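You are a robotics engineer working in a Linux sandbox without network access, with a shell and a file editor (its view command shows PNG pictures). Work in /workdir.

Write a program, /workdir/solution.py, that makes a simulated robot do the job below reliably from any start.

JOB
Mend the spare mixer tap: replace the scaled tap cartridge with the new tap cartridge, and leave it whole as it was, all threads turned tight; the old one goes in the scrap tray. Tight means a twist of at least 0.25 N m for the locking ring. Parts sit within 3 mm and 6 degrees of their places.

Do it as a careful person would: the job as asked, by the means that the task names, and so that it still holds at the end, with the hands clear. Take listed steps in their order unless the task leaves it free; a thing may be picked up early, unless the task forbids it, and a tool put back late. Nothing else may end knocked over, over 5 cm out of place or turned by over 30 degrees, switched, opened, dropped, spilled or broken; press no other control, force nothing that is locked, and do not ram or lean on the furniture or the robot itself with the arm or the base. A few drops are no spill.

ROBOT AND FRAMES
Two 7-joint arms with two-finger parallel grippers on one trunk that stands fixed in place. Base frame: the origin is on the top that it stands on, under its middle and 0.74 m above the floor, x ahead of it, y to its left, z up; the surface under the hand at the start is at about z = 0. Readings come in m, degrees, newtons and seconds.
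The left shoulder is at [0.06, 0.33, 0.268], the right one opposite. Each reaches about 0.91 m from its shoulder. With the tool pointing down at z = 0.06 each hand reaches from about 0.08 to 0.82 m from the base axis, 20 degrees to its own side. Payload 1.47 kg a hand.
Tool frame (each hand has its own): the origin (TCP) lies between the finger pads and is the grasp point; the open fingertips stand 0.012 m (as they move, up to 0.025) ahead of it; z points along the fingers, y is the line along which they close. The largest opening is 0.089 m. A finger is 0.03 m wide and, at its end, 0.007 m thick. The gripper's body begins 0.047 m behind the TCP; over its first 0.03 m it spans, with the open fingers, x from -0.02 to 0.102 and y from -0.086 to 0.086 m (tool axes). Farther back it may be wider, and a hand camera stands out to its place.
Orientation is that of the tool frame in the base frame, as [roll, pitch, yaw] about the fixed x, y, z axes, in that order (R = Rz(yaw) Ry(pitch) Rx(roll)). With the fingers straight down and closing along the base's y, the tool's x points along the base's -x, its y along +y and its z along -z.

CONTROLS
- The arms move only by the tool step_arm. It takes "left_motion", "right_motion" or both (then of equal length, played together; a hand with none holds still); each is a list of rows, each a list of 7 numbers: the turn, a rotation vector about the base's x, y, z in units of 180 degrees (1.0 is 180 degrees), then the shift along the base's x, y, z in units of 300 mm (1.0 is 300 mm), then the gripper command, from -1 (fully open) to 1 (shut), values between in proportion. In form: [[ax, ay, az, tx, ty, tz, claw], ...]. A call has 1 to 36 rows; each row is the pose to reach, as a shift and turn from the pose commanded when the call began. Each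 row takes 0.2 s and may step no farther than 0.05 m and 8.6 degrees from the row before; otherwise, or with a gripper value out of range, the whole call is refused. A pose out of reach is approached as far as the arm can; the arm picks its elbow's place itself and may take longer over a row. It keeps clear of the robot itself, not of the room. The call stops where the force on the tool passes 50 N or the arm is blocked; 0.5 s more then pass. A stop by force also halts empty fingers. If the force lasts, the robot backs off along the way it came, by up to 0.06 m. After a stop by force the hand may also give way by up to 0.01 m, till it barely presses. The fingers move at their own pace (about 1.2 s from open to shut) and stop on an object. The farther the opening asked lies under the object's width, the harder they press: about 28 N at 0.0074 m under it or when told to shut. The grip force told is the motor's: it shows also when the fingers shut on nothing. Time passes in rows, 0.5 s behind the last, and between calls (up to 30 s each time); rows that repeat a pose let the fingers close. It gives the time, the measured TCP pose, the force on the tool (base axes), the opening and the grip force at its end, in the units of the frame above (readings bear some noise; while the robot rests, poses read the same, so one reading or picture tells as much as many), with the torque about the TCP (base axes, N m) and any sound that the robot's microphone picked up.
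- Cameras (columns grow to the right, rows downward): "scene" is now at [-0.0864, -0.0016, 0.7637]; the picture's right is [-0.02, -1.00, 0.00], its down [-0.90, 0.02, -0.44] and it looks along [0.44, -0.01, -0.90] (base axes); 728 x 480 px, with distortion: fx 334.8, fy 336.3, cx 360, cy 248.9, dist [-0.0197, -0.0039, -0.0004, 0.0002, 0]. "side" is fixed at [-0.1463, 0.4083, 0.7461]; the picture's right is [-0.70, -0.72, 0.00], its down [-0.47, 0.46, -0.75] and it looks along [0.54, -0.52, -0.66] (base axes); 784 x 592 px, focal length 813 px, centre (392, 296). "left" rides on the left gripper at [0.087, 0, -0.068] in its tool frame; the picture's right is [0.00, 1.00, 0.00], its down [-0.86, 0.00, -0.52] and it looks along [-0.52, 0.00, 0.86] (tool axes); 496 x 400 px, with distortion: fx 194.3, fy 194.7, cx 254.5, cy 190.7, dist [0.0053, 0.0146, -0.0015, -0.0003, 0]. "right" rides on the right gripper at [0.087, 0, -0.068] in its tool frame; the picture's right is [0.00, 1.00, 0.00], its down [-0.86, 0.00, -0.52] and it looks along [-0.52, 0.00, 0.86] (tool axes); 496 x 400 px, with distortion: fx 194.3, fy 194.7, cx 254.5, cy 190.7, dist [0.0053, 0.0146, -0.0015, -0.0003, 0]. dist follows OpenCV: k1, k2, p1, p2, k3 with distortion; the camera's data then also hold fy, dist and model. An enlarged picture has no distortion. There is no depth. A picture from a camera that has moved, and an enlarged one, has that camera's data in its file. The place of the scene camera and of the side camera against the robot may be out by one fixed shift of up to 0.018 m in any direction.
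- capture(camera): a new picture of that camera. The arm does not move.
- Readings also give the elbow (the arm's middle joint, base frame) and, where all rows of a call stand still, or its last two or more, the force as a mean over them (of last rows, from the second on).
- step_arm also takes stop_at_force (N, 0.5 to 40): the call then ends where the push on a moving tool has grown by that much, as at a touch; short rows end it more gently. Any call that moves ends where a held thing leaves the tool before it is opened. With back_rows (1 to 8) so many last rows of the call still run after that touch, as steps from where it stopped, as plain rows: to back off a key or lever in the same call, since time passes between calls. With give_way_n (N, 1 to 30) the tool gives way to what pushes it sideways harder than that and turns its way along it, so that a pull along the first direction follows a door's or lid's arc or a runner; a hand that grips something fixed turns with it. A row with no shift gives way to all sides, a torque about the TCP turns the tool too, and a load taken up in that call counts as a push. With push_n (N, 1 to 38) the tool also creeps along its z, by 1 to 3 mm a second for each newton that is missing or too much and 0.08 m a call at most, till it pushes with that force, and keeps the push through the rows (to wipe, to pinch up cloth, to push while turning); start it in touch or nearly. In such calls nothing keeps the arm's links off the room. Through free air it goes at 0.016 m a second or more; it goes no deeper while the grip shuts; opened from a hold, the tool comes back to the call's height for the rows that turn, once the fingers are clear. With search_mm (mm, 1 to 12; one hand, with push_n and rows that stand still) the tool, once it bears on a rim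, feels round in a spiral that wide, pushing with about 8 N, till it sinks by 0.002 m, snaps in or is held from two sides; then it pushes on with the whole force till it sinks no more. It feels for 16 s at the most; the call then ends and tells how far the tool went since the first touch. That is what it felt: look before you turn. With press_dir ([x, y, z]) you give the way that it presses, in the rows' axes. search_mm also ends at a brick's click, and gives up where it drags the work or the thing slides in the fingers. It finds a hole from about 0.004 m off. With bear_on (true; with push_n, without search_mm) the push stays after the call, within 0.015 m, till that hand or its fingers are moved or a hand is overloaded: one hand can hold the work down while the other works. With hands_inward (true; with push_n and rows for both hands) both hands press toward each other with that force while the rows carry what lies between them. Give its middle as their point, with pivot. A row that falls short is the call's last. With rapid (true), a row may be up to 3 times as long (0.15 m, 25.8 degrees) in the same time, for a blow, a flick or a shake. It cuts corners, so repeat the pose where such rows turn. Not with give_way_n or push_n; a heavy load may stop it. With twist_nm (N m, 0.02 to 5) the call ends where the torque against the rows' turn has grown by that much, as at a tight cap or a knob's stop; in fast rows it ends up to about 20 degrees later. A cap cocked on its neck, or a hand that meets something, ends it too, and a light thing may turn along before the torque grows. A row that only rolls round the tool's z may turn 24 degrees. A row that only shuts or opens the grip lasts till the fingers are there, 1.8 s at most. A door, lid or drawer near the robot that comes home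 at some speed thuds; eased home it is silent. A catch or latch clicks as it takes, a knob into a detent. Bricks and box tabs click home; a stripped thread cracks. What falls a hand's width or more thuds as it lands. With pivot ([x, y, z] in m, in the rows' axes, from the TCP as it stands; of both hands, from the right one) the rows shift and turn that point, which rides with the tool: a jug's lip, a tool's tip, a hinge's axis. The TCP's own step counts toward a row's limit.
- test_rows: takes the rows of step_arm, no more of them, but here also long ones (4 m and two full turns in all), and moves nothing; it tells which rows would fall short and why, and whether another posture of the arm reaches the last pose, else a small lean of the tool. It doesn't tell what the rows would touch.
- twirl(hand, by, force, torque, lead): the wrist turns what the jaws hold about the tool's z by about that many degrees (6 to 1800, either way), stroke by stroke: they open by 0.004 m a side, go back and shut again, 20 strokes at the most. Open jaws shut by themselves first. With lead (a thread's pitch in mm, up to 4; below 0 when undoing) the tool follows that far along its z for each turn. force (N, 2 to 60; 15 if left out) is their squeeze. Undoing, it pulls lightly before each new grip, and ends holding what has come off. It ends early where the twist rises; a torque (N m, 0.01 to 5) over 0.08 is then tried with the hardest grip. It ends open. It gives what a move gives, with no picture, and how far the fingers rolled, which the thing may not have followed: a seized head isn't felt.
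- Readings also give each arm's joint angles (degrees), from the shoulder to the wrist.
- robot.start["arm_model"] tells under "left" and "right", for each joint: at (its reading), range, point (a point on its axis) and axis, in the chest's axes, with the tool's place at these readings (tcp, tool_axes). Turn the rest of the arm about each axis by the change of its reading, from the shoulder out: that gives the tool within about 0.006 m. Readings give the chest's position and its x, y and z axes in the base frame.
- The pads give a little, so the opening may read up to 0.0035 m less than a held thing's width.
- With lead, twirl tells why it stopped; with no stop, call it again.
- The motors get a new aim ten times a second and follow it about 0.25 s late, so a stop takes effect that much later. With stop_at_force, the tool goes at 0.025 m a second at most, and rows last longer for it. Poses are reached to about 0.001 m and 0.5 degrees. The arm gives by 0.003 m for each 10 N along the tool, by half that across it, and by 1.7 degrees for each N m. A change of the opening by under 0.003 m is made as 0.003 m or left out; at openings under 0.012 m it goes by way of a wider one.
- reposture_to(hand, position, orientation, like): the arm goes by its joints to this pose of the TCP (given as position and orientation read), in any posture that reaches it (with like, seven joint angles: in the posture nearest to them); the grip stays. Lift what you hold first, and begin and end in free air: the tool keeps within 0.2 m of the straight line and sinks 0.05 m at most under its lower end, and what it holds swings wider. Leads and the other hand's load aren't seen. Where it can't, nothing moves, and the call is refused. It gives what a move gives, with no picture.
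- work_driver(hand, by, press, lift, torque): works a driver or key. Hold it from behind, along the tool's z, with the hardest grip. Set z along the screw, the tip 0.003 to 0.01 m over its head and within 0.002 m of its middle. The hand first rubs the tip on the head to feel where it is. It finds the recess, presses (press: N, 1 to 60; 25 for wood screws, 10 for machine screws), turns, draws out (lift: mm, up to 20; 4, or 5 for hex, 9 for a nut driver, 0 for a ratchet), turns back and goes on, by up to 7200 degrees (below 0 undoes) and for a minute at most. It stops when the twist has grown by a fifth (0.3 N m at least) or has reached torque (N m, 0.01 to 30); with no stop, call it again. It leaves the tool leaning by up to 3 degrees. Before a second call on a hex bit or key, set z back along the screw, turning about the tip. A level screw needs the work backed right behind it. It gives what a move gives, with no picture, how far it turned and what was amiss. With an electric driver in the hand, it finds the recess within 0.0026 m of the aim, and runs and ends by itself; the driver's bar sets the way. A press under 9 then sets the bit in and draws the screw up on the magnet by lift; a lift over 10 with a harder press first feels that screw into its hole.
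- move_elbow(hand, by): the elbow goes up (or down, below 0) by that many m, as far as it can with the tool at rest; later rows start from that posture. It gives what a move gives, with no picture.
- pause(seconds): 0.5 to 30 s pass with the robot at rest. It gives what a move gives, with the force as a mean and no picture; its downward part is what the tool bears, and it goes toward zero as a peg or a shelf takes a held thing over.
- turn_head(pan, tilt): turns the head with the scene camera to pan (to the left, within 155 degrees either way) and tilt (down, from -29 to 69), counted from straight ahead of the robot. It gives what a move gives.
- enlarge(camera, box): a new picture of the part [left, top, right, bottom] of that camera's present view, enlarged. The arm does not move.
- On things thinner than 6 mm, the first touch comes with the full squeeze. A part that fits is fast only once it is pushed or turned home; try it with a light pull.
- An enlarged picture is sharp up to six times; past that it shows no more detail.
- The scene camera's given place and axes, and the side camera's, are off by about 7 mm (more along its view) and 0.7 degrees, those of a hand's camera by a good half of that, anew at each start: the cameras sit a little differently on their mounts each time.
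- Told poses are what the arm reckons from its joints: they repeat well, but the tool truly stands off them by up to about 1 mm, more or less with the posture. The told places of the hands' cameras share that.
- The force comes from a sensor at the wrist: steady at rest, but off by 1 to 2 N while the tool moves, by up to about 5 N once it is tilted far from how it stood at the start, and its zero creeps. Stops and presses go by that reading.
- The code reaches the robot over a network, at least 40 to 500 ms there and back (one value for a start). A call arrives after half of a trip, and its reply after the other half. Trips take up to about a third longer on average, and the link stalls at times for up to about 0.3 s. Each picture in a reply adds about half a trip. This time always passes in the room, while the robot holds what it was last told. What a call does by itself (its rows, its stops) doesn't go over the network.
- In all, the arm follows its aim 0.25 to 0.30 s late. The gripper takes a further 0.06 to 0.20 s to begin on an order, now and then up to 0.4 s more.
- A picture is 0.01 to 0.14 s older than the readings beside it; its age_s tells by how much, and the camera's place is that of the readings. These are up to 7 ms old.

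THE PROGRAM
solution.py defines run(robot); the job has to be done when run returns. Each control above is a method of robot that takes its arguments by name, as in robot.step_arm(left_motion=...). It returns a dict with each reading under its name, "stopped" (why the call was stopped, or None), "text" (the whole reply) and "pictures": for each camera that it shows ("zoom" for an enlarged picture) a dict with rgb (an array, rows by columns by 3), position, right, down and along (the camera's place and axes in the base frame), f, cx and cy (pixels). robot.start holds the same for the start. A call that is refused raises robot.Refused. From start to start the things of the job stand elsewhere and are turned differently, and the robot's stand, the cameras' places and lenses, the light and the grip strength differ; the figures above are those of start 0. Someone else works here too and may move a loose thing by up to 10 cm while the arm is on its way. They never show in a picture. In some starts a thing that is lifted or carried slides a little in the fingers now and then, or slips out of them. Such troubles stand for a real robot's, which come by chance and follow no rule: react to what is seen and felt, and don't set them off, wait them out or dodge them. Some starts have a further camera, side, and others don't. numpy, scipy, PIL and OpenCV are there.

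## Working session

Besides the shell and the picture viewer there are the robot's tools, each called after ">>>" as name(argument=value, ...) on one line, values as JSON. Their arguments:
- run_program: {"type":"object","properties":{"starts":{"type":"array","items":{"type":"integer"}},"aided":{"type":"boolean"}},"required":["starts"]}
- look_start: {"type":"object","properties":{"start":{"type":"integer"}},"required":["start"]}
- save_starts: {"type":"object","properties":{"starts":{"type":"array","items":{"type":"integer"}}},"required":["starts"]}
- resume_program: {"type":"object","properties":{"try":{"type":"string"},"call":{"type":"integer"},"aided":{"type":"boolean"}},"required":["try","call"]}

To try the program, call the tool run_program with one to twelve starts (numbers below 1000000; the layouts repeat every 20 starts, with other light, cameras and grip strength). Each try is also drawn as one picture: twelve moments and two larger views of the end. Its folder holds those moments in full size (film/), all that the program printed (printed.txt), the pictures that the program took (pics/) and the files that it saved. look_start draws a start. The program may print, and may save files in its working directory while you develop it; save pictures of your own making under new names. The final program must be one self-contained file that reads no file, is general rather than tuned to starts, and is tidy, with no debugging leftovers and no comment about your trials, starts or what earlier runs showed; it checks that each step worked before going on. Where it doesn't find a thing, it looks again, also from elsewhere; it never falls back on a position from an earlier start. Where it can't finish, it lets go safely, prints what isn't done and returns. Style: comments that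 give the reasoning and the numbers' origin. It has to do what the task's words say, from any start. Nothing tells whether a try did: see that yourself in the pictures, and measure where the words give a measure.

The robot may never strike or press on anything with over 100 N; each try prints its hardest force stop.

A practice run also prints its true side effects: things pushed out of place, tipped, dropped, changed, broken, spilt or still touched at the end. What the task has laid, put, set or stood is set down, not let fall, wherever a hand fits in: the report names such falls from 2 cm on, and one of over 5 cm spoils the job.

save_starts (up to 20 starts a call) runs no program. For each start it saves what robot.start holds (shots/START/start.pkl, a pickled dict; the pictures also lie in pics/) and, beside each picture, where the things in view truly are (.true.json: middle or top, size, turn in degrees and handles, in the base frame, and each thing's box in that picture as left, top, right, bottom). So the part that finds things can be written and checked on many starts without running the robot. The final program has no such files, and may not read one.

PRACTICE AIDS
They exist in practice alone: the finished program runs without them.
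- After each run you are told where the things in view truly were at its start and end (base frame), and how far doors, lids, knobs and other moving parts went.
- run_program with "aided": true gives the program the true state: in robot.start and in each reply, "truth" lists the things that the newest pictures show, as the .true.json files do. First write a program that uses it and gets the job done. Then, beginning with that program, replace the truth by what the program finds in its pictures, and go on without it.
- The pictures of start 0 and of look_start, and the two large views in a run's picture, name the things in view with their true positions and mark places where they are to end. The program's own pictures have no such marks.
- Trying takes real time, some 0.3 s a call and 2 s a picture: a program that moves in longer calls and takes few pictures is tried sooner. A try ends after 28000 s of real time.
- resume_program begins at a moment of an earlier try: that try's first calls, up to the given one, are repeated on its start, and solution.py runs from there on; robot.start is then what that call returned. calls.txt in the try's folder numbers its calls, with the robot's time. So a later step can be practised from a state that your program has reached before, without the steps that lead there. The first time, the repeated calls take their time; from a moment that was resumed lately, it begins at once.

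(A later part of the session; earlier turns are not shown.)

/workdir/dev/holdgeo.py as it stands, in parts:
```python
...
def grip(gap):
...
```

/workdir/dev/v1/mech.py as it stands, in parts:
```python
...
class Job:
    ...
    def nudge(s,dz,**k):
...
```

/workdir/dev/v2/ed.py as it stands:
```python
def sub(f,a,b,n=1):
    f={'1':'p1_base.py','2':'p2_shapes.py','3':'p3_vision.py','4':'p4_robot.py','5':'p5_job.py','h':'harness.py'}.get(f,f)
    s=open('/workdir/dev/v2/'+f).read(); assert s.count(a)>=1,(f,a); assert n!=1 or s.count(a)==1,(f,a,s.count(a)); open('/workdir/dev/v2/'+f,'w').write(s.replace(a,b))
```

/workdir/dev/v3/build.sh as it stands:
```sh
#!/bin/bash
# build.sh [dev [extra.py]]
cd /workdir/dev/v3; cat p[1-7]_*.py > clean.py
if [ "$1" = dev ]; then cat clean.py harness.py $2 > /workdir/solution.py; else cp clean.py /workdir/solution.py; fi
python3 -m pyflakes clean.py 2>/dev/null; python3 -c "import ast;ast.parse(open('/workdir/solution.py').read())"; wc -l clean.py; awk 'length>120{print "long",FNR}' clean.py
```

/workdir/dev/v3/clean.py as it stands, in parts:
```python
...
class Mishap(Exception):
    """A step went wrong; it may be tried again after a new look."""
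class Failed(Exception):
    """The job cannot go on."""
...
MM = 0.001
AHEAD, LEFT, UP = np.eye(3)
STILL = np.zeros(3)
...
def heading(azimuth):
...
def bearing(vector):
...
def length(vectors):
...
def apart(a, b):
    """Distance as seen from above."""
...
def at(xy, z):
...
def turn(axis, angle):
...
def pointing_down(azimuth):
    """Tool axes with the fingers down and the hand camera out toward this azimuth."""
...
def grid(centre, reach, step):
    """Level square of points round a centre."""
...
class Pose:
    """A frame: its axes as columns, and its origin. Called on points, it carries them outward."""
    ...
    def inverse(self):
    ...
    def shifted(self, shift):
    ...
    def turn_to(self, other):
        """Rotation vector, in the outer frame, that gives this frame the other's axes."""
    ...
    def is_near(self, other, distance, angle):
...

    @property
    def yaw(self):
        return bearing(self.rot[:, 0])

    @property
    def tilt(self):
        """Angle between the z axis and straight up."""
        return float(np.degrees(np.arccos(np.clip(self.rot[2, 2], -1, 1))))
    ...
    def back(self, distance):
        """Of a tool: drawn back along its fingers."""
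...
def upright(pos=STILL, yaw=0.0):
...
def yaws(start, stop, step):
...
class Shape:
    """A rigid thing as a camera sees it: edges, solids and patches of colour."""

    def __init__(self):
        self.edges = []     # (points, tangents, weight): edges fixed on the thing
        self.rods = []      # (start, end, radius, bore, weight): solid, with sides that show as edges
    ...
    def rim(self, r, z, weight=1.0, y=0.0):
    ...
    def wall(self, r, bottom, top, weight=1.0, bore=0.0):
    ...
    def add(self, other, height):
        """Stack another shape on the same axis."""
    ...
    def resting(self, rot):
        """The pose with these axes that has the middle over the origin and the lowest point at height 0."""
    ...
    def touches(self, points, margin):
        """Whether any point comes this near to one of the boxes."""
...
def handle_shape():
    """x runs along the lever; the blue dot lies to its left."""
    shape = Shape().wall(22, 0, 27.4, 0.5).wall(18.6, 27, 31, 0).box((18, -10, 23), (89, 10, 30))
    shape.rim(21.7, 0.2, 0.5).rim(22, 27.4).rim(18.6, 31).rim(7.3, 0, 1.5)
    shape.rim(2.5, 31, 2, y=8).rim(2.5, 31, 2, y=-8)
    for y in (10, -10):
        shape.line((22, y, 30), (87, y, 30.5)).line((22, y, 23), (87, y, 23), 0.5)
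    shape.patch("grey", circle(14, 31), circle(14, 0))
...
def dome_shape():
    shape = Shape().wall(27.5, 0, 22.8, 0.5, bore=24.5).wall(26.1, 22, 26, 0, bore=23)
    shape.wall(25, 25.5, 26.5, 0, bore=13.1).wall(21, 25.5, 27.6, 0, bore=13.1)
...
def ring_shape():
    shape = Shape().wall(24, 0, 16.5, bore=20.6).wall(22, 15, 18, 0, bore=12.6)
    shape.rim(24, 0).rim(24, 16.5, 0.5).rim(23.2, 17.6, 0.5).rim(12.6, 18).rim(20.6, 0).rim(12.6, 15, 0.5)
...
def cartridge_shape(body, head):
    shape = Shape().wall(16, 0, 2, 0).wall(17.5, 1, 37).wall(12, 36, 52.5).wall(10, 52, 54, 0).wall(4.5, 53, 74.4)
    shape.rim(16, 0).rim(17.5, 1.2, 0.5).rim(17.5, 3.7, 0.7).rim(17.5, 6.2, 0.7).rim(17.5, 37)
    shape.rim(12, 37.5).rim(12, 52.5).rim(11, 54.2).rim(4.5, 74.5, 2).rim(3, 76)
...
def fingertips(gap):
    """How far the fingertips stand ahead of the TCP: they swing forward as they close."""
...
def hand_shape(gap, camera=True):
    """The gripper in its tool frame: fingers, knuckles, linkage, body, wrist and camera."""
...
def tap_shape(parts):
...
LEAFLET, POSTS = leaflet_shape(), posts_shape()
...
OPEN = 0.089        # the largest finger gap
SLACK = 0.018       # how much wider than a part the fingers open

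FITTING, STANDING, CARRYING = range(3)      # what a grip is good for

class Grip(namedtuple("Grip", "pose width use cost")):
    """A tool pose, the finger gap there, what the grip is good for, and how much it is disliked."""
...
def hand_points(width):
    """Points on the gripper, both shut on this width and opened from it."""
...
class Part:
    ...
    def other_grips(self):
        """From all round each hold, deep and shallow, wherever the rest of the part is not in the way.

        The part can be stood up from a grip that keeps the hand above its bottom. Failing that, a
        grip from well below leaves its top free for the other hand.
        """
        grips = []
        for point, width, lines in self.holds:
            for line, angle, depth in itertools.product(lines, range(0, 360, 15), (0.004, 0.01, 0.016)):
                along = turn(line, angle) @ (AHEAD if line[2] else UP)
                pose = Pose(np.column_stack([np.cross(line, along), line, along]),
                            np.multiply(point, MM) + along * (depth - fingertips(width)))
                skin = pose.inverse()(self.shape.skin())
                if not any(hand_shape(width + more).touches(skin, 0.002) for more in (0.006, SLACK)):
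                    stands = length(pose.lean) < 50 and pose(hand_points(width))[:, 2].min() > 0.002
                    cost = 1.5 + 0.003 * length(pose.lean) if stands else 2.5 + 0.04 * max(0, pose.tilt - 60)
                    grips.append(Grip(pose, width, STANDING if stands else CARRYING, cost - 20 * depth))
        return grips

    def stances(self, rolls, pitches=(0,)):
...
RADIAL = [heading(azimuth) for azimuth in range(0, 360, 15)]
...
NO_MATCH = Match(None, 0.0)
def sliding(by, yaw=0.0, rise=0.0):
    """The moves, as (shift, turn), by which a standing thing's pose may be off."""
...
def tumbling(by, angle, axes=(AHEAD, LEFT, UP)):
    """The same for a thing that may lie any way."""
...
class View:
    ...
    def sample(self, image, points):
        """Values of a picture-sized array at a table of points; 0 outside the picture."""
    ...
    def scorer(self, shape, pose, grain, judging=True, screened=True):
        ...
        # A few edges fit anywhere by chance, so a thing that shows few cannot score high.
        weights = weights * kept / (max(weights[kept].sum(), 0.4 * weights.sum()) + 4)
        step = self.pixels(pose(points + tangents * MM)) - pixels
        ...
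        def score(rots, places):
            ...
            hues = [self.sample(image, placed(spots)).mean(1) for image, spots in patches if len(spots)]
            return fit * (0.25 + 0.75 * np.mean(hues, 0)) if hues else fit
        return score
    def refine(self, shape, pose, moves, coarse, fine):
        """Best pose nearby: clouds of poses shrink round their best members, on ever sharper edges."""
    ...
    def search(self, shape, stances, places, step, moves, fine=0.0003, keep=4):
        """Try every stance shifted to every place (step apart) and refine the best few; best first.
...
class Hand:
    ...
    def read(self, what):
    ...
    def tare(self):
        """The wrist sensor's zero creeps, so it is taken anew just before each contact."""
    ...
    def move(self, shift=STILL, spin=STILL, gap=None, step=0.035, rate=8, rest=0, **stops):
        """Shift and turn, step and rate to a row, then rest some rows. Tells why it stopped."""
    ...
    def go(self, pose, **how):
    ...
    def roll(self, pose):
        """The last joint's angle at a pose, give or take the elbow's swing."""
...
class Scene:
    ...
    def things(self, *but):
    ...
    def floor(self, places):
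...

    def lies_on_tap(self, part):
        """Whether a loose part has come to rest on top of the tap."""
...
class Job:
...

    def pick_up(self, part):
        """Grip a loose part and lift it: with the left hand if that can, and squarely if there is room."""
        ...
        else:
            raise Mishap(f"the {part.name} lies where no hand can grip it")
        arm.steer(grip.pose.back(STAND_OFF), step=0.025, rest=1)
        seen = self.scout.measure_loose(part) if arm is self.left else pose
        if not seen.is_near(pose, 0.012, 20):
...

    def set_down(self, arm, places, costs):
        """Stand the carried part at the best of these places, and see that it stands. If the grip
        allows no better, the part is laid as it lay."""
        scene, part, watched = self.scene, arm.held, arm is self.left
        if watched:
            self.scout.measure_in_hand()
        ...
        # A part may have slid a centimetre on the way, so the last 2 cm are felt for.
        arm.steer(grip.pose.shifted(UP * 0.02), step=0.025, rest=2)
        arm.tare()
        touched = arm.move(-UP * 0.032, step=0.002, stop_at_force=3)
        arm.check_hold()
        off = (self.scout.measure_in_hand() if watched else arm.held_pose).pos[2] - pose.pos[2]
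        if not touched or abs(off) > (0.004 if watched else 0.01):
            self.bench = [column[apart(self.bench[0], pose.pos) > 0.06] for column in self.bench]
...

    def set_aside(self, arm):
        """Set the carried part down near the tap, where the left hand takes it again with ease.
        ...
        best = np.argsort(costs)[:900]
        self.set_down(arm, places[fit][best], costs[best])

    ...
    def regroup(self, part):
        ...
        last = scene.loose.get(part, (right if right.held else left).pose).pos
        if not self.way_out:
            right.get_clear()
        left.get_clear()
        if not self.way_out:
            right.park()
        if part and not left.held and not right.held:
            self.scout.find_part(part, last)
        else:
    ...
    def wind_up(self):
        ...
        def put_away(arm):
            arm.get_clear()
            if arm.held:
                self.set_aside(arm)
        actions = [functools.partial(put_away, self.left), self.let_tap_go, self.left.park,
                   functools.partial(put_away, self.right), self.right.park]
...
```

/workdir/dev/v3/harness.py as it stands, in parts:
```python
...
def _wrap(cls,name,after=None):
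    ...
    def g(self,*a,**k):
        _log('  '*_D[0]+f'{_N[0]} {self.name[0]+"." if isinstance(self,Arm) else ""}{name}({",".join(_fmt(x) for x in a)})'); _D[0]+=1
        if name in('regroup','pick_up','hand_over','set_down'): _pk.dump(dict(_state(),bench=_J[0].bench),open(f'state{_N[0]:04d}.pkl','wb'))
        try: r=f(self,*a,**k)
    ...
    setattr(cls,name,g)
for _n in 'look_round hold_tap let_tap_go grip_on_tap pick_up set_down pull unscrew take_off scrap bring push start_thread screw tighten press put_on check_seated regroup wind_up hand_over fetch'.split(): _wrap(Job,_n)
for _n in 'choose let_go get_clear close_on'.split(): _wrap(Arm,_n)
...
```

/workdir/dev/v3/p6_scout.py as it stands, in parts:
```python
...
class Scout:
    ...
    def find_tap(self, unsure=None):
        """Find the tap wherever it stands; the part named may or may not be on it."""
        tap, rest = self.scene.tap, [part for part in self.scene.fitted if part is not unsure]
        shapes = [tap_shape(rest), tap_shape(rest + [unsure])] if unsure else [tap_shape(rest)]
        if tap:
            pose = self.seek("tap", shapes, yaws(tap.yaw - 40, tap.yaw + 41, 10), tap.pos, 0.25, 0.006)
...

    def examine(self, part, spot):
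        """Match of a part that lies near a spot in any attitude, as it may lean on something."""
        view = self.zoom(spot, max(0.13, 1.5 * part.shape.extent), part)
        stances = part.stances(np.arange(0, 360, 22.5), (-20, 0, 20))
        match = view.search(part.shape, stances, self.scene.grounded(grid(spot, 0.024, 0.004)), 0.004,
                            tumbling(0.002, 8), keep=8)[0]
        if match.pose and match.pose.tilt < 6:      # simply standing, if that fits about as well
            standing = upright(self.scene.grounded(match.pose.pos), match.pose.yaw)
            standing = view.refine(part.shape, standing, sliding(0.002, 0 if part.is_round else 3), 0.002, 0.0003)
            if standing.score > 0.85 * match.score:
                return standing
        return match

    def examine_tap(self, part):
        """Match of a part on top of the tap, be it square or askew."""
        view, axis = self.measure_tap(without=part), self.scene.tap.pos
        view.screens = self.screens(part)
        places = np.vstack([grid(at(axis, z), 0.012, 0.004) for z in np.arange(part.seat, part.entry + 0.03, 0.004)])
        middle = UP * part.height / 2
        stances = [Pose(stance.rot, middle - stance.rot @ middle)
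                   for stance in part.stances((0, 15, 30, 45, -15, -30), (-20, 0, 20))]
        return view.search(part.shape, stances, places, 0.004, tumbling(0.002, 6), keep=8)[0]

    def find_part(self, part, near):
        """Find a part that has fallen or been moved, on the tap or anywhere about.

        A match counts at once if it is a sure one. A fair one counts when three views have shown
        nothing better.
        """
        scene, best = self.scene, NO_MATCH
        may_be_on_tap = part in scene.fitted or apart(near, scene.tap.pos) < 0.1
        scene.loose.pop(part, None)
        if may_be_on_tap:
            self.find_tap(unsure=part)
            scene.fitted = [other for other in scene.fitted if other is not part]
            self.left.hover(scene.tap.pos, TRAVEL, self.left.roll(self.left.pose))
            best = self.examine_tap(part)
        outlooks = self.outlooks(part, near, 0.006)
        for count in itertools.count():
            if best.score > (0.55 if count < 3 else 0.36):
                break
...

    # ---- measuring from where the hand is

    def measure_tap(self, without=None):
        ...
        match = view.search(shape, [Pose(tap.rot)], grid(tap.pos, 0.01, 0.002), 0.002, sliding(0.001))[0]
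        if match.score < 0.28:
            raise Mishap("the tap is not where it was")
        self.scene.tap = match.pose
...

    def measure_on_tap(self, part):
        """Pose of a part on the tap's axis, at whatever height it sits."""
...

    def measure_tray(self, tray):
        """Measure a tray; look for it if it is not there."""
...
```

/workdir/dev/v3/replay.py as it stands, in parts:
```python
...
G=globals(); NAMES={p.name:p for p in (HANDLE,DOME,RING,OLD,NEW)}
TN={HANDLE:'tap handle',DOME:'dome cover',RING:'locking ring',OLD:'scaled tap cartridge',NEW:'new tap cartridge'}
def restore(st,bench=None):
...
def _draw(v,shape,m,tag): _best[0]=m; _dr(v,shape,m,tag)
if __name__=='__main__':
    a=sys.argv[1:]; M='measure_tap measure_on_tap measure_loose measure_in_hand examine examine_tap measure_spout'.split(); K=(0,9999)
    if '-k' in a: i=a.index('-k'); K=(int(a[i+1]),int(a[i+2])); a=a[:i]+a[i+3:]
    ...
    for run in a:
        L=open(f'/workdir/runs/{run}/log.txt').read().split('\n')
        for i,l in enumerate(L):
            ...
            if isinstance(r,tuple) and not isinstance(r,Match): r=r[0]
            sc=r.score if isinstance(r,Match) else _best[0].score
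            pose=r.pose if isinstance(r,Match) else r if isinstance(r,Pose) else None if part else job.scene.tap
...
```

```bash
cd /workdir/dev/v3; python3 - <<'E'
from ed import sub
# --- geometry
sub('1','''    @property
    def lean(self):''','''    @property
    def plain(self):
        """Whether the z axis points straight up, straight down or level."""
        return abs(self.tilt - 90 * round(self.tilt / 90)) < 0.1

    @property
    def lean(self):''')
# --- shapes
sub('2','''    def __init__(self):
        self.edges = []''','''    def __init__(self, in_sight=0.4):
        self.in_sight = in_sight    # the share of its edges that a view must show for a full score
        self.edges = []''')
sub('2','shape = Shape().wall(22, 0, 27.4, 0.5)','shape = Shape(0.6).wall(22, 0, 27.4, 0.5)')
sub('2','shape = Shape().wall(27.5, 0, 22.8','shape = Shape(0.6).wall(27.5, 0, 22.8')
sub('2','shape = Shape().wall(24, 0, 16.5','shape = Shape(0.6).wall(24, 0, 16.5')
sub('2','''    shape = Shape().wall(16, 0, 2, 0).wall(17.5, 1, 37).wall(12, 36, 52.5).wall(10, 52, 54, 0).wall(4.5, 53, 74.4)
''','''    shape = Shape(0.6).wall(16, 0, 2, 0).wall(17.5, 1, 37).wall(12, 36, 52.5).wall(10, 52, 54, 0).wall(4.5, 53, 74.4)
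''')
sub('2','''    shape.rim(2.5, 31, 2, y=8).rim(2.5, 31, 2, y=-8)
''','''    shape.rim(2.5, 31, 2, y=8).rim(2.5, 31, 2, y=-8)
    shape.line((88.5, -7, 30), (88.5, 7, 30), 0.5).line((88.5, -7, 23), (88.5, 7, 23), 0.5)
''')
sub('2','''        """From all round each hold, deep and shallow, wherever the rest of the part is not in the way.

        The part can be stood up from a grip that keeps the hand above its bottom. Failing that, a
        grip from well below leaves its top free for the other hand.
        """
        grips = []
        for point, width, lines in self.holds:
            for line, angle, depth in itertools.product(lines, range(0, 360, 15), (0.004, 0.01, 0.016)):
                along = turn(line, angle) @ (AHEAD if line[2] else UP)
                pose = Pose(np.column_stack([np.cross(line, along), line, along]),
                            np.multiply(point, MM) + along * (depth - fingertips(width)))
                skin = pose.inverse()(self.shape.skin())
                if not any(hand_shape(width + more).touches(skin, 0.002) for more in (0.006, SLACK)):
                    stands = length(pose.lean) < 50 and pose(hand_points(width))[:, 2].min() > 0.002
                    cost = 1.5 + 0.003 * length(pose.lean) if stands else 2.5 + 0.04 * max(0, pose.tilt - 60)
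                    grips.append(Grip(pose, width, STANDING if stands else CARRYING, cost - 20 * depth))
        return grips
''','''        """From all round each hold, deep and shallow, with the middle or the edge of the pads.

        The part can be stood up from a grip that keeps the hand above its bottom. Failing that, a
        grip from well below leaves its top free for the other hand.
        """
        grips = []
        for point, width, lines in self.holds:
            for line, angle, depth, aside in itertools.product(lines, range(0, 360, 15), (4, 10, 16), (0, 9, -9)):
                along = turn(line, angle) @ (AHEAD if line[2] else UP)
                rot = np.column_stack([np.cross(line, along), line, along])
                pose = Pose(rot, (point + rot @ (aside, 0, depth)) * MM).back(fingertips(width))
                skin = pose.inverse()(self.shape.skin(0.006))
                if any(hand_shape(width + more).touches(skin, 0.002) for more in (0.006, SLACK)):
                    continue
                stands = length(pose.lean) < 50 and pose(hand_points(width))[:, 2].min() > 0.002
                cost = 1.5 + 0.003 * length(pose.lean) if stands else 2.5 + 0.04 * max(0, pose.tilt - 60)
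                sight = pose(CAMERA) - self.shape.middle
                cost += 0.6 * (abs(sight[2]) > 0.87 * length(sight))    # seen end-on, its tilt cannot be told
                cost += 0.06 * abs(aside) - 0.02 * depth
                grips.append(Grip(pose, width, STANDING if stands else CARRYING, cost))
        return grips
''')
sub('2','''SLACK = 0.018       # how much wider than a part the fingers open
''','''SLACK = 0.018       # how much wider than a part the fingers open
CAMERA = np.array([0.087, 0, -0.068])       # in the tool frame
''')
# --- vision
sub('3','0.4 * weights.sum()) + 4)','shape.in_sight * weights.sum()) + 4)')
sub('3','''            return fit * (0.25 + 0.75 * np.mean(hues, 0)) if hues else fit''','''            return fit * (0.25 + 0.75 * np.mean(hues, 0) if hues else 0.6)''')
sub('3','''            if score''','''            if score''') if False else None
# --- scene
sub('5','''    def lies_on_tap(self, part):''','''    def could_lie(self, part, pose):
        """Whether a part in this pose rests on the floor, and is not sunk into the leaflet or the tap."""
        points = pose(part.shape.skin())
        inner = (points + points.mean(0)) / 2
        if LEAFLET in self.around and (np.abs(self.around[LEAFLET].inverse()(inner) - (0, 0.11, 0))[:, :2]
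                                       < (0.21, 0.085)).all(-1).any():
            return False
        return (apart(inner, self.tap.pos).min() > 0.02 and (inner[:, 2] - self.floor(inner)).min() > -0.004
                and (points[:, 2] - self.floor(points)).min() < 0.012)

    def lies_on_tap(self, part):''')
# --- scout
sub('6','''        """Find the tap wherever it stands; the part named may or may not be on it."""
        tap, rest = self.scene.tap, [part for part in self.scene.fitted if part is not unsure]
        shapes = [tap_shape(rest), tap_shape(rest + [unsure])] if unsure else [tap_shape(rest)]
''','''        """Find the tap wherever it stands; the part named may be off it, on it, or halfway on."""
        tap, rest = self.scene.tap, [part for part in self.scene.fitted if part is not unsure]
        shapes = [tap_shape(rest)]
        if unsure:
            shapes += [tap_shape(rest).add(unsure.shape, z) for z in (unsure.seat, (unsure.seat + unsure.entry) / 2)]
''')
import re
s=open('p6_scout.py').read()
a=s.index('    def examine(self'); b=s.index('    # ---- measuring from where')
s=s[:a]+'''    def examine(self, part, spot):
        """Match of a part that lies near a spot in any attitude, as it may lean on something."""
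        scene, shape = self.scene, part.shape
        view = self.zoom(spot, max(0.13, 1.5 * shape.extent), part)
        matches = view.search(shape, part.stances(np.arange(0, 360, 22.5), (-20, 0, 20)),
                              scene.grounded(grid(spot, 0.024, 0.004)), 0.004, tumbling(0.002, 8), keep=8)
        match = next((match for match in matches if match.pose and scene.could_lie(part, match.pose)), NO_MATCH)
        # Plainly standing or lying, if that fits about as well: then the floor tells the height.
        off = (match.pose.tilt + 45) % 90 - 45 if match.pose else 45
        if abs(off) < 8 and (part.is_round or match.pose.tilt < 45):
            rot = turn(heading(bearing(match.pose.rot[:, 2]) - 90), off) @ match.pose.rot
            plain = view.refine(shape, shape.resting(rot).shifted(scene.grounded(match.pose(shape.middle))),
                                sliding(0.002, 3), 0.002, 0.0003)
            if plain.score > 0.85 * match.score:
                return plain
        return match

    def examine_tap(self, part):
        """Match of a part on top of the tap, and whether it sits square there."""
        view, axis = self.measure_tap(without=part), self.scene.tap.pos
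        square = self.match_on_axis(view, part)
        places = np.vstack([grid(at(axis, z), 0.012, 0.004) for z in np.arange(part.seat, part.entry + 0.03, 0.004)])
        middle = UP * part.height / 2
        stances = [Pose(stance.rot, middle - stance.rot @ middle)
                   for stance in part.stances((0, 15, 30, 45, -15, -30), (-20, 0, 20))]
        askew = view.search(part.shape, stances, places, 0.004, tumbling(0.002, 6), keep=8)[0]
        return (square, True) if square.score > 0.75 * askew.score else (askew, False)

    def find_part(self, part, near):
        """Find a part that has fallen or been moved, on the tap or anywhere about.

        A match counts at once if it is a sure one. A fair one counts when three views have shown
        nothing better.
        """
        scene, on_tap, square, sure = self.scene, NO_MATCH, False, 0.5
        scene.loose.pop(part, None)
        if part in scene.fitted or apart(near, scene.tap.pos) < 0.1:
            self.find_tap(unsure=part)
            scene.fitted = [other for other in scene.fitted if other is not part]
            self.left.hover(scene.tap.pos, TRAVEL, self.left.roll(self.left.pose))
            on_tap, square = self.examine_tap(part)
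        best, outlooks = on_tap, self.outlooks(part, near, 0.006)
        for count in itertools.count():
            if best.score > (sure if count < 3 else 0.36):
                break
            view, places = next(outlooks, (None, None))
            if not view:
                raise Failed(f"the {part.name} was not found")
            hints = view.search(part.shape, part.stances((0, 90, 180, 270)), scene.grounded(places), 0.006,
                                sliding(0.003, 5), 0.0015, 16)
            spots = []
            for hint in hints:
                if best.score <= sure and len(spots) < 4 and hint.score > 0.1 and scene.could_lie(part, hint.pose):
                    spot = hint.pose(part.shape.middle)
                    if all(apart(spot, other) > 0.02 for other in spots):
                        spots.append(spot)
                        if view.name == "left" or self.left.hover(spot, 0.3):
                            best = max(best, self.examine(part, spot), key=lambda match: match.score)
        if square and best is on_tap:
            scene.fitted.append(part)
        else:
            scene.loose[part] = best.pose

'''+s[b:]
a=s.index('    def measure_on_tap(self'); b=s.index('    def measure_tray')
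s=s[:a]+'''    def match_on_axis(self, view, part):
        """Match of a part that sits square on the tap's axis, at whatever height."""
        tap, view.screens = self.scene.tap, self.screens(part)
        places = tap.pos + UP * np.arange(part.seat - 0.002, part.entry + 0.003, 0.001)[:, None]
        moves, stances = [(UP * 0.001, STILL)], [Pose(tap.rot)]
        if not part.is_round:
            moves, stances = moves + [(STILL, UP * 5)], yaws(tap.yaw, tap.yaw + 360, 10)
        return view.search(part.shape, stances, places, 0.002, moves)[0]

    def measure_on_tap(self, part):
        """Measure the tap and its top part, and give the part's pose."""
        match = self.match_on_axis(self.measure_tap(without=part), part)
        if match.score < 0.3:
            raise Mishap(f"the {part.name} is not on the tap")
        return match.pose

    def measure_loose(self, part):
        """Measure a loose part, and give its pose."""
        pose = self.scene.loose[part]
        view = self.zoom(pose(part.shape.middle), 0.12, part)
        turns = not part.is_round or 10 < pose.tilt < 170
        stances = [upright(yaw=yaw) @ Pose(pose.rot) for yaw in (range(-20, 21, 10) if turns else (0,))]
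        if pose.plain:
            moves = sliding(0.0012, 5 * turns)
        else:
            moves = tumbling(0.0012, 4, pose.rot.T[:2 if part.is_round else 3])
        match = view.search(part.shape, stances, grid(pose.pos, 0.02, 0.0025), 0.0025, moves)[0]
        if match.score < 0.33:
            raise Mishap(f"the {part.name} is not where it was")
        self.scene.loose[part] = match.pose
        return match.pose

    def measure_in_hand(self):
        """See how the carried part sits in the left hand: it may slide and tip between the pads."""
        part, tool, pose = self.left.held, self.left.pose, self.left.held_pose
        (x, y, z), middle = tool.rot.T, UP * part.height / 2
        view = self.zoom(pose(part.shape.middle), 0.11, part)
        rots = [turn(y, tip) @ pose.rot for tip in (0, -10, 10, -20, 20)]
        places = np.array([pose(middle) + (x * a + z * b) * MM for a in range(-8, 9, 2) for b in range(-12, 15, 2)])
        moves = [(x * MM, STILL), (y * MM / 2, STILL), (z * MM, STILL), (STILL, y * 3)]
        moves += [(STILL, pose.rot[:, 2] * 3)] * (not part.is_round)
        matches = view.search(part.shape, [Pose(rot, -rot @ middle) for rot in rots], places, 0.002, moves)
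        matches.append(view.refine(part.shape, pose, moves, 0.001, 0.0003))
        # A large tip is unlikely, and has to fit clearly better.
        match = max(matches, key=lambda match: match.score and match.score - 0.005 * length(pose.turn_to(match.pose)))
        if match.score < 0.27:
            raise Mishap(f"the {part.name} does not sit in the fingers as it should")
        # Less than this is within the measurement's own error, and the grip is the better guide.
        if not match.pose.is_near(pose, 1.5 * MM, 1.8):
            centred = match.pose.shifted(y * ((pose(middle) - match.pose(middle)) @ y))
            self.left.in_hand = tool.inverse() @ centred
        return self.left.held_pose

'''+s[b:]
s=s.replace('''        if match.score < 0.28:
            raise Mishap("the tap is not where it was")''','''        if match.score < 0.22:
            raise Mishap("the tap is not where it was")''')
open('p6_scout.py','w').write(s)
# --- job
sub('7','''        if not self.way_out:
            right.get_clear()
        left.get_clear()
        if not self.way_out:
            right.park()
''','''        left.get_clear()
        self.let_tap_go()
        right.get_clear()
        right.park()
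''')
sub('7','''        else:
            raise Mishap(f"the {part.name} lies where no hand can grip it")
''','''        else:
            if not on_tap:
                self.nudge(part)
            raise Mishap(f"the {part.name} lay where no hand could grip it")
''')
sub('7','''    def pick_up(self, part):''','''    def nudge(self, part):
        """Push a part 6 cm out into the open, with the fingertips shut and 8 mm over the floor."""
        scene, skin = self.scene, self.scene.loose[part](part.shape.skin())
        middle, others = skin.mean(0), Room(scene.things(part, *scene.arms))
        pushes, strokes = [], {}
        for way in RADIAL:
            if min(others.clearance((skin + middle) / 2 + way * far) for far in (0.02, 0.04, 0.06)) > 0:
                start = scene.grounded(middle) + UP * 0.008 + way * (((skin - middle) @ way).min() - 0.025)
                freedom = others.clearance(skin + way * 0.06 + UP * 0.01)
                for azimuth, lean in itertools.product(range(0, 360, 30), [STILL] + RADIAL[::3]):
                    tool = Pose(turn(lean, 25) @ pointing_down(azimuth), start).back(fingertips(0))
                    if min(others.clearance(tool(hand_points(0)) + way * far) for far in (0.025, 0.05, 0.075)) > 0.004:
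                        pushes.append(Grip(tool, 0, CARRYING, 0.1 * length(lean) - 20 * freedom))
                        strokes[tool] = way * 0.075
        for arm in scene.arms:
            push = arm.choose(pushes, Room(scene.things(arm)), STAND_OFF)
            if push:
                arm.steer(push.pose.back(STAND_OFF), step=0.025, gap=0.001)
                arm.steer(push.pose, step=0.005, stop_at_force=5)
                arm.move(strokes[push.pose], step=0.004, stop_at_force=5)
                arm.go(arm.pose.shifted(-0.1 * strokes[push.pose]))
                arm.steer(arm.pose.back(STAND_OFF), step=0.02)
                return

    def pick_up(self, part):''')
sub('7','''            arm.get_clear()
            if arm.held:
                self.set_aside(arm)
        actions''','''            arm.get_clear()
            if arm.held:
                self.set_aside(arm, careful=False)
        actions''')
sub('7','''    def set_down(self, arm, places, costs):
        """Stand the carried part at the best of these places, and see that it stands. If the grip
        allows no better, the part is laid as it lay."""
        scene, part, watched = self.scene, arm.held, arm is self.left
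''','''    def set_down(self, arm, places, costs, checked=True):
        """Stand the carried part at the best of these places, and see that it stands. If the grip
        allows no better, the part is laid as it lay."""
        scene, part, watched = self.scene, arm.held, checked and arm is self.left
''')
sub('7','''        arm.steer(grip.pose.shifted(UP * 0.02), step=0.025, rest=2)
        arm.tare()
        touched = arm.move(-UP * 0.032, step=0.002, stop_at_force=3)
        arm.check_hold()
        off = (self.scout.measure_in_hand() if watched else arm.held_pose).pos[2] - pose.pos[2]
        if not touched or abs(off) > (0.004 if watched else 0.01):''','''        arm.steer(grip.pose.shifted(UP * 0.02), step=0.025, rest=2)
        arm.tare()
        touched = arm.move(-UP * 0.036, step=0.002, stop_at_force=3)
        arm.check_hold()
        off = (self.scout.measure_in_hand() if watched else arm.held_pose).pos[2] - pose.pos[2]
        if checked and (not touched or abs(off) > (0.004 if watched else 0.012)):''')
sub('7','def set_aside(self, arm):','def set_aside(self, arm, checked=True):')
sub('7','places[fit][best], costs[best])','places[fit][best], costs[best], checked)')
sub('7','careful=False','checked=False')
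sub('h',"pick_up set_down pull","pick_up nudge set_down pull")
sub('h',"'regroup','pick_up','hand_over'","'regroup','pick_up','nudge','hand_over'")
E
sed -i 's/sc=r.score if/sc=r.score if/' replay.py
./build.sh dev drops.py; python3 replay.py 025_start3 -k 0 460 > /tmp/r3.txt & (python3 replay.py 025_start0 -k 0 80; python3 replay.py 025_start3 -k 460 999) > /tmp/r0.txt; wait; cat /tmp/r0.txt /tmp/r3.txt | sed 's/measure_//; s/cartridge//; s/_start//; s/| old (.*) s=\(....\) | new/| \1 |/'
```

```text
1908 clean.py
0 45 loose new  | 0.72 | (340.3,223.9,4.0|0.0,0.0) s=0.66 | err [1.3, -0.1, -0.0] tilt 0.0 0.3s
0 60 examine new  | 0.51 | (327.5,231.1,21.4|-121.2,90.0) s=0.65 | err [1.0, -0.2, 0.4] tilt 0.0 2.6s
0 61 examine new  | 0.58 | (327.4,231.0,21.4|-121.2,90.0) s=0.59 | err [0.9, -0.3, 0.4] tilt -0.0 2.7s
0 66 loose new  | 0.62 | (329.4,228.8,25.7|-122.0,96.7) s=0.53 | err [3.8, -1.7, 0.3] tilt 6.7 0.4s
0 72 in_hand new  | 0.69 | (327.3,231.3,232.6|-121.4,90.2) s=0.39 | err [-0.1, -0.9, -0.6] tilt 0.2 0.4s
0 77 in_hand new  | 0.60 | None s=0.28 |  0.4s
3 465 examine locking ring | 0.56 | (394.8,222.5,31.0|-89.3,112.8) s=0.63 | err [-0.5, -1.2, 2.5] tilt -0.2 1.7s
3 477 examine_tap locking ring | 0.23 | (309.4,172.0,157.7|-34.0,13.8) s=0.22 | err [-79.7, -51.5, 141.4] tilt -99.2 1.7s
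3 482 examine locking ring | 0.66 | (394.4,222.9,29.3|-89.7,112.4) s=0.60 | err [-0.9, -0.8, 0.8] tilt -0.6 2.0s
3 494 examine_tap locking ring | 0.31 | (312.5,173.7,147.2|-97.3,19.1) s=0.22 | err [-76.9, -51.1, 130.7] tilt -93.9 1.7s
3 499 examine locking ring | 0.65 | (394.5,223.0,29.8|-90.6,112.8) s=0.61 | err [-0.8, -0.7, 1.3] tilt -0.2 1.9s
3 508 spout  | 0.52 | (315.5,180.0,0.0|-80.3,0.0) s=0.50 |  0.2s
3 516 on_tap scaled  | 0.38 | (315.8,180.2,111.4|-80.2,0.0) s=0.40 | err [-0.2, -0.8, -0.6] tilt 0.0 0.6s
3 552 examine_tap scaled  | 0.68 | (315.9,180.2,131.9|-76.6,0.0) s=0.48 | err [-0.1, 0.2, -1.1] tilt -1.0 2.2s
3 556 on_tap scaled  | 0.51 | (316.0,180.5,132.0|-76.6,0.0) s=0.47 | err [-0.0, 0.5, -1.0] tilt -1.0 0.5s
3 590 in_hand scaled  | 0.65 | (237.8,-102.8,184.9|66.9,0.2) s=0.59 | err [-0.1, 0.2, -1.1] tilt -0.8 0.5s
3 595 in_hand scaled  | 0.69 | (232.9,-105.2,4.1|-30.2,0.4) s=0.59 | err [-0.2, 0.0, 0.1] tilt -0.6 0.5s
3 598 loose scaled  | 0.79 | (232.8,-106.0,4.0|-30.0,0.0) s=0.71 | err [-0.2, -1.0, 0.0] tilt 0.0 0.3s
3 50 loose new  | 0.75 | (314.5,369.7,4.0|0.0,0.0) s=0.70 | err [-0.5, -0.3, -0.0] tilt 0.0 0.3s
3 67 examine new  | 0.76 | (304.8,383.4,21.5|-155.0,90.0) s=0.80 | err [-1.2, -0.2, 0.5] tilt 0.0 2.6s
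3 71 loose new  | 0.66 | (305.0,383.0,21.8|-155.3,90.6) s=0.74 | err [-0.8, -0.5, 0.4] tilt 0.6 0.4s
3 77 in_hand new  | 0.63 | (304.9,383.0,235.6|-155.4,90.0) s=0.66 | err [0.2, -0.4, -0.4] tilt -0.0 0.4s
3 84 in_hand new  | 0.62 | (420.2,389.4,-0.2|-29.7,0.2) s=0.63 | err [0.3, -0.5, -0.2] tilt -0.8 0.5s
3 87 loose new  | 0.52 | (419.6,389.3,0.0|-30.0,0.0) s=0.55 | err [-0.4, -0.7, 0.0] tilt 0.0 0.3s
3 92 loose new  | 0.75 | (420.0,389.7,0.0|-30.0,0.0) s=0.70 | err [0.0, -0.3, 0.0] tilt 0.0 0.3s
3 97 in_hand new  | 0.72 | (419.4,389.8,184.9|-30.0,0.0) s=0.64 | err [-0.6, -0.2, -0.1] tilt 0.0 0.5s
3 102 in_hand new  | 0.68 | (400.8,380.5,0.4|-120.1,0.4) s=0.65 | err [-0.1, 0.3, 0.4] tilt 0.4 0.5s
3 105 loose new  | 0.71 | (400.9,379.3,-0.0|-120.0,0.0) s=0.69 | err [-0.1, -0.7, 0.0] tilt 0.0 0.3s
3 112 spout  | 0.73 | (317.5,180.3,0.0|-81.9,0.0) s=0.67 |  0.3s
3 119 on_tap tap handle | 0.94 | (317.4,180.3,165.9|-82.1,0.0) s=0.80 | err [-0.1, 0.1, -0.6] tilt 0.0 1.3s
3 147 examine_tap tap handle | 0.20 | (306.5,169.4,160.1|43.1,2.1) s=0.20 | err [89.5, 35.0, 133.2] tilt -137.9 9.4s
3 152 examine tap handle | 0.45 | (383.5,235.8,15.0|81.6,65.9) s=0.30 | err [160.4, 111.4, -28.8] tilt -74.1 21.7s
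3 153 examine tap handle | 0.45 | (444.2,218.6,30.7|-94.0,126.3) s=0.47 | err [188.4, 32.2, -15.6] tilt -13.7 21.8s
3 154 examine tap handle | 0.62 | (207.0,165.8,31.0|-31.3,143.1) s=0.49 | err [0.0, -0.8, -5.7] tilt 2.1 20.5s
3 168 loose tap handle | 0.82 | (207.1,166.7,34.7|-28.8,146.7) s=0.70 | err [0.7, 1.1, -4.5] tilt 5.7 0.4s
3 173 in_hand tap handle | 0.91 | (205.3,166.6,254.1|-31.5,137.4) s=0.79 | err [-2.0, 0.9, 3.0] tilt -2.6 0.5s
3 181 in_hand tap handle | 0.82 | (349.0,8.2,363.7|168.5,85.9) s=0.72 | err [-1.1, -0.2, -1.4] tilt 2.9 0.4s
3 211 loose tap handle | 0.89 | (439.5,-150.6,0.0|-60.2,0.0) s=0.85 | err [0.2, -0.7, -0.5] tilt 0.0 0.4s
3 218 in_hand tap handle | 0.81 | (439.3,-150.7,224.3|-60.2,0.1) s=0.70 | err [-0.0, -0.8, -0.3] tilt 0.1 0.5s
3 224 in_hand tap handle | 0.88 | (470.3,440.2,-0.1|29.6,0.4) s=0.75 | err [0.5, -0.2, -0.8] tilt 0.4 0.5s
3 227 loose tap handle | 0.90 | (470.0,439.4,0.0|29.8,0.0) s=0.83 | err [0.0, 0.1, -0.5] tilt 0.0 0.4s
3 234 spout  | 0.66 | (316.1,180.3,0.0|-81.6,0.0) s=0.69 |  0.2s
3 242 on_tap dome cover | 0.87 | (316.2,180.6,134.3|-80.4,0.0) s=0.84 | err [-0.8, -0.4, 0.3] tilt 0.0 0.6s
3 270 examine_tap dome cover | 0.86 | (316.8,179.7,140.2|-94.0,9.0) s=0.84 | err [-0.7, -0.6, -1.0] tilt -0.0 1.5s
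3 274 on_tap dome cover | 0.28 | (316.2,180.4,140.6|-83.0,0.0) s=0.31 | err [0.2, -1.6, -0.4] tilt -9.0 0.6s
3 284 examine_tap dome cover | 0.87 | (316.7,179.6,140.2|155.8,8.4) s=0.83 | err [-0.7, -0.8, 0.0] tilt -0.6 1.6s
3 288 on_tap dome cover | 0.28 | None s=0.30 |  0.6s
3 298 examine_tap dome cover | 0.86 | (316.6,179.5,140.2|-52.5,7.7) s=0.82 | err [-0.6, -1.0, 0.1] tilt -0.3 1.5s
3 302 on_tap dome cover | 0.31 | (316.2,180.4,140.2|-83.3,0.0) s=0.35 | err [0.2, -1.6, 0.2] tilt -8.0 0.6s
3 312 in_hand dome cover | 0.33 | (316.3,180.9,224.0|-83.3,0.1) s=0.30 | err [-0.7, -0.1, 1.0] tilt -4.9 0.3s
3 317 in_hand dome cover | 0.63 | (409.8,510.1,2.1|30.0,0.2) s=0.62 | err [0.9, 0.1, 0.1] tilt -1.8 0.3s
3 320 loose dome cover | 0.91 | (409.4,509.4,0.0|30.0,0.0) s=0.92 | err [-0.6, -0.6, -0.0] tilt 0.0 0.2s
3 325 on_tap locking ring | 0.66 | (316.0,180.2,137.2|-83.3,0.0) s=0.63 | err [-1.0, -0.8, 0.2] tilt 0.0 0.5s
3 381 examine_tap locking ring | 0.26 | (311.8,173.3,149.8|-47.2,17.5) s=0.20 | err [-77.3, -51.4, 133.4] tilt -95.5 1.4s
3 386 examine locking ring | 0.42 | (362.7,211.6,62.2|108.9,70.0) s=0.31 | err [-16.0, -10.1, 40.3] tilt -43.0 1.5s
3 387 examine locking ring | 0.61 | (394.7,224.1,28.8|-90.1,114.1) s=0.56 | err [-0.5, 0.4, 0.1] tilt 1.1 1.7s
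3 409 examine_tap locking ring | 0.25 | (319.9,177.9,128.6|-110.3,35.9) s=0.22 | err [-72.4, -45.8, 110.9] tilt -77.1 1.8s
3 414 examine locking ring | 0.67 | (394.7,222.7,29.9|-87.4,112.8) s=0.62 | err [-0.5, -1.1, 1.4] tilt -0.2 2.1s
3 426 examine_tap locking ring | 0.27 | (318.6,175.6,131.7|-81.5,35.4) s=0.22 | err [-73.6, -46.8, 114.1] tilt -77.6 1.9s
3 431 examine locking ring | 0.69 | (395.0,222.7,29.1|-89.3,112.9) s=0.66 | err [-0.2, -1.0, 0.6] tilt -0.1 2.1s
3 443 examine_tap locking ring | 0.25 | (312.8,173.9,147.9|-56.6,20.5) s=0.25 | err [-76.7, -50.9, 131.3] tilt -92.5 1.7s
3 448 examine locking ring | 0.64 | (394.7,222.7,29.9|-83.2,112.8) s=0.63 | err [-0.5, -1.0, 1.4] tilt -0.2 2.1s
3 460 examine_tap locking ring | 0.24 | (319.4,176.9,129.8|-116.4,34.4) s=0.22 | err [-72.7, -46.2, 112.2] tilt -78.6 1.9s
```

```bash
cd /tmp/mock; ls /workdir/runs/025_start3/pics | sed -n '1,200p' | tr '\n' ' ' | cut -c1-600; python3 /workdir/dev/mont.py 3 520 v0153.jpg v0154.jpg v0168.jpg v0173.jpg v0181.jpg v0227.jpg
```

```text
000_left.json 000_left.png 000_right.json 000_right.png 000_scene.json 000_scene.png 000_side.json 000_side.png 009_scene.json 009_scene.png 010_zoom.json 010_zoom.png 011_scene.json 011_scene.png 012_zoom.json 012_zoom.png 013_scene.json 013_scene.png 014_zoom.json 014_zoom.png 015_scene.json 015_scene.png 018_scene.json 018_scene.png 019_zoom.json 019_zoom.png 022_scene.json 022_scene.png 023_zoom.json 023_zoom.png 024_scene.json 024_scene.png 030_zoom.json 030_zoom.png 031_left.json 031_left.png 036_zoom.json 036_zoom.png 042_zoom.json 042_zoom.png 047_zoom.json 047_zoom.png 048_left.json 0
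```

View /workdir/pics/a.png

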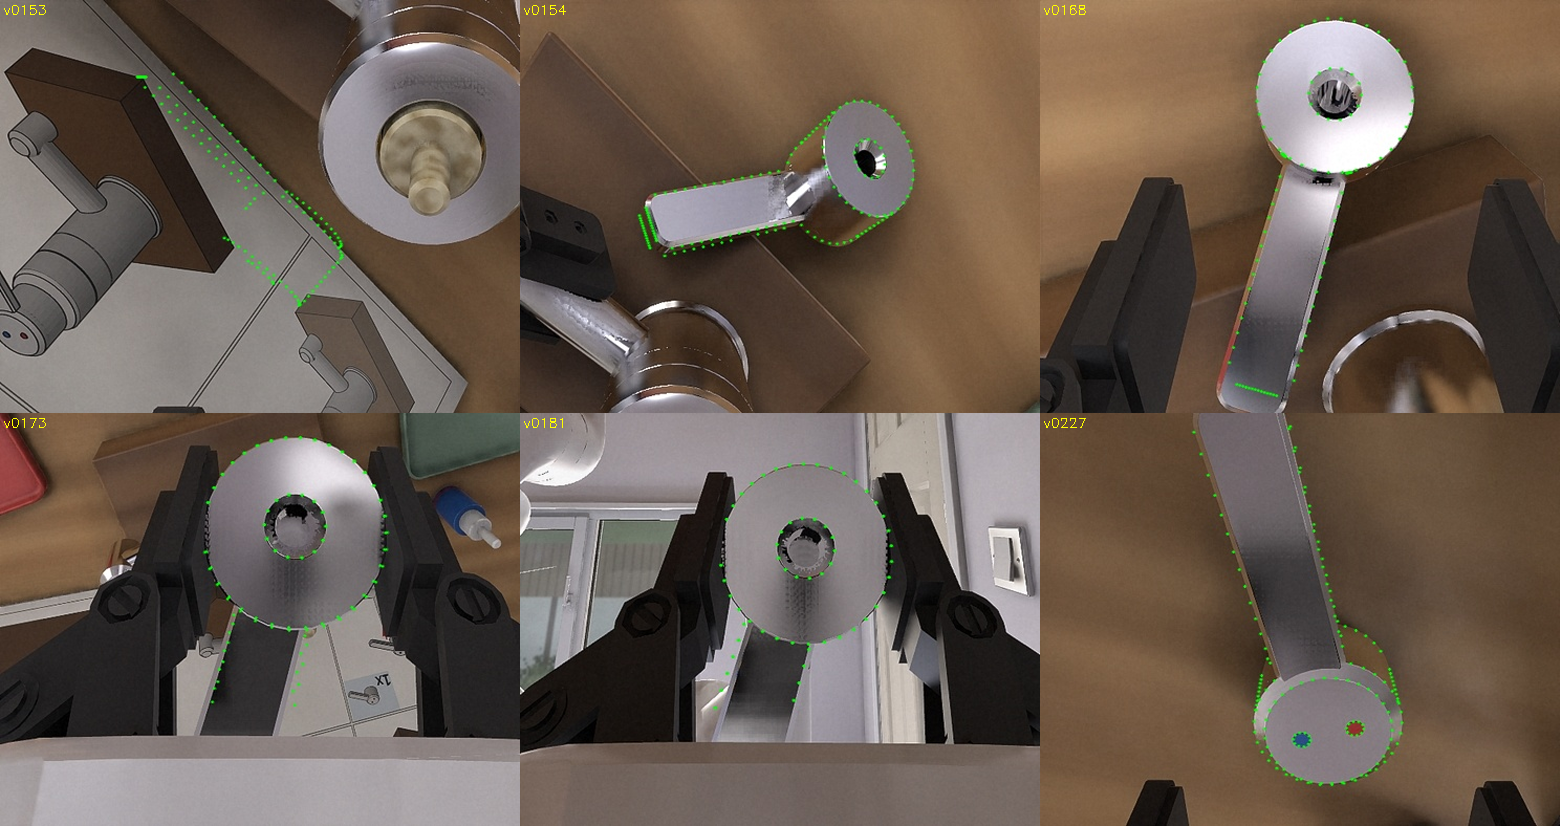

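```bash
cd /workdir/dev/v3; cat > t.py <<'E'
exec(open('/workdir/dev/v3/replay.py').read().split("if __name__=='__main__':\n    a=")[0])
ims=[]
for run in ('025_start3','025_start0'):
    L=open(f'/workdir/runs/{run}/log.txt').read()
    for m in re.finditer(r'~ v(\d+) search <\(([-\d.]+),([-\d.]+),(1[56][\d.]+)\|([-\d.]+),0.0\) s=(0\.[6-9]\d)',L):
        k=int(m[1])
        if k>130: continue
        v=saved(run,k,[]); p=upright(np.array([float(m[i]) for i in (2,3,4)])*MM,float(m[5]))
        print(run,k,m[6],p.inverse()(v.camera.pos).round(2))
        # resample the picture on the plane z=27 of the handle
        out=[]
        X,Y=np.meshgrid(np.arange(-25,100,0.2),np.arange(-25,25,0.2))
        pts=np.dstack([X,Y,0*X+27])*MM; im=v.sample(v.im,p(pts)).copy()
        for y in(-10,10): cv2.line(im,(0,int((y+25)*5)),(30,int((y+25)*5)),(0,255,0)); cv2.line(im,(590,int((y+25)*5)),(625,int((y+25)*5)),(0,255,0))
        cv2.line(im,(int(114*5),0),(int(114*5),40),(0,255,0))
        cv2.putText(im,str(p.inverse()(v.camera.pos).round(2)),(200,20),0,.6,(0,255,255)); ims.append(im)
cv2.imwrite('/workdir/pics/a.png',np.vstack([np.hstack(ims[i:i+2]) for i in range(0,len(ims)//2*2,2)]))
E
python3 t.py
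```

```text
025_start3 25 0.64 [ 0.01 -0.09  0.23]
025_start3 31 0.69 [ 0.02 -0.08  0.14]
025_start3 36 0.80 [0.08 0.01 0.17]
025_start3 40 0.83 [-0.02  0.08  0.23]
025_start3 45 0.82 [-0.09 -0.01  0.23]
025_start3 119 0.94 [-0.09 -0.01  0.15]
025_start0 26 0.66 [-0.   -0.09  0.14]
025_start0 31 0.67 [ 0.08 -0.02  0.17]
025_start0 35 0.74 [0.02 0.08 0.23]
025_start0 40 0.76 [-0.08  0.02  0.23]
```

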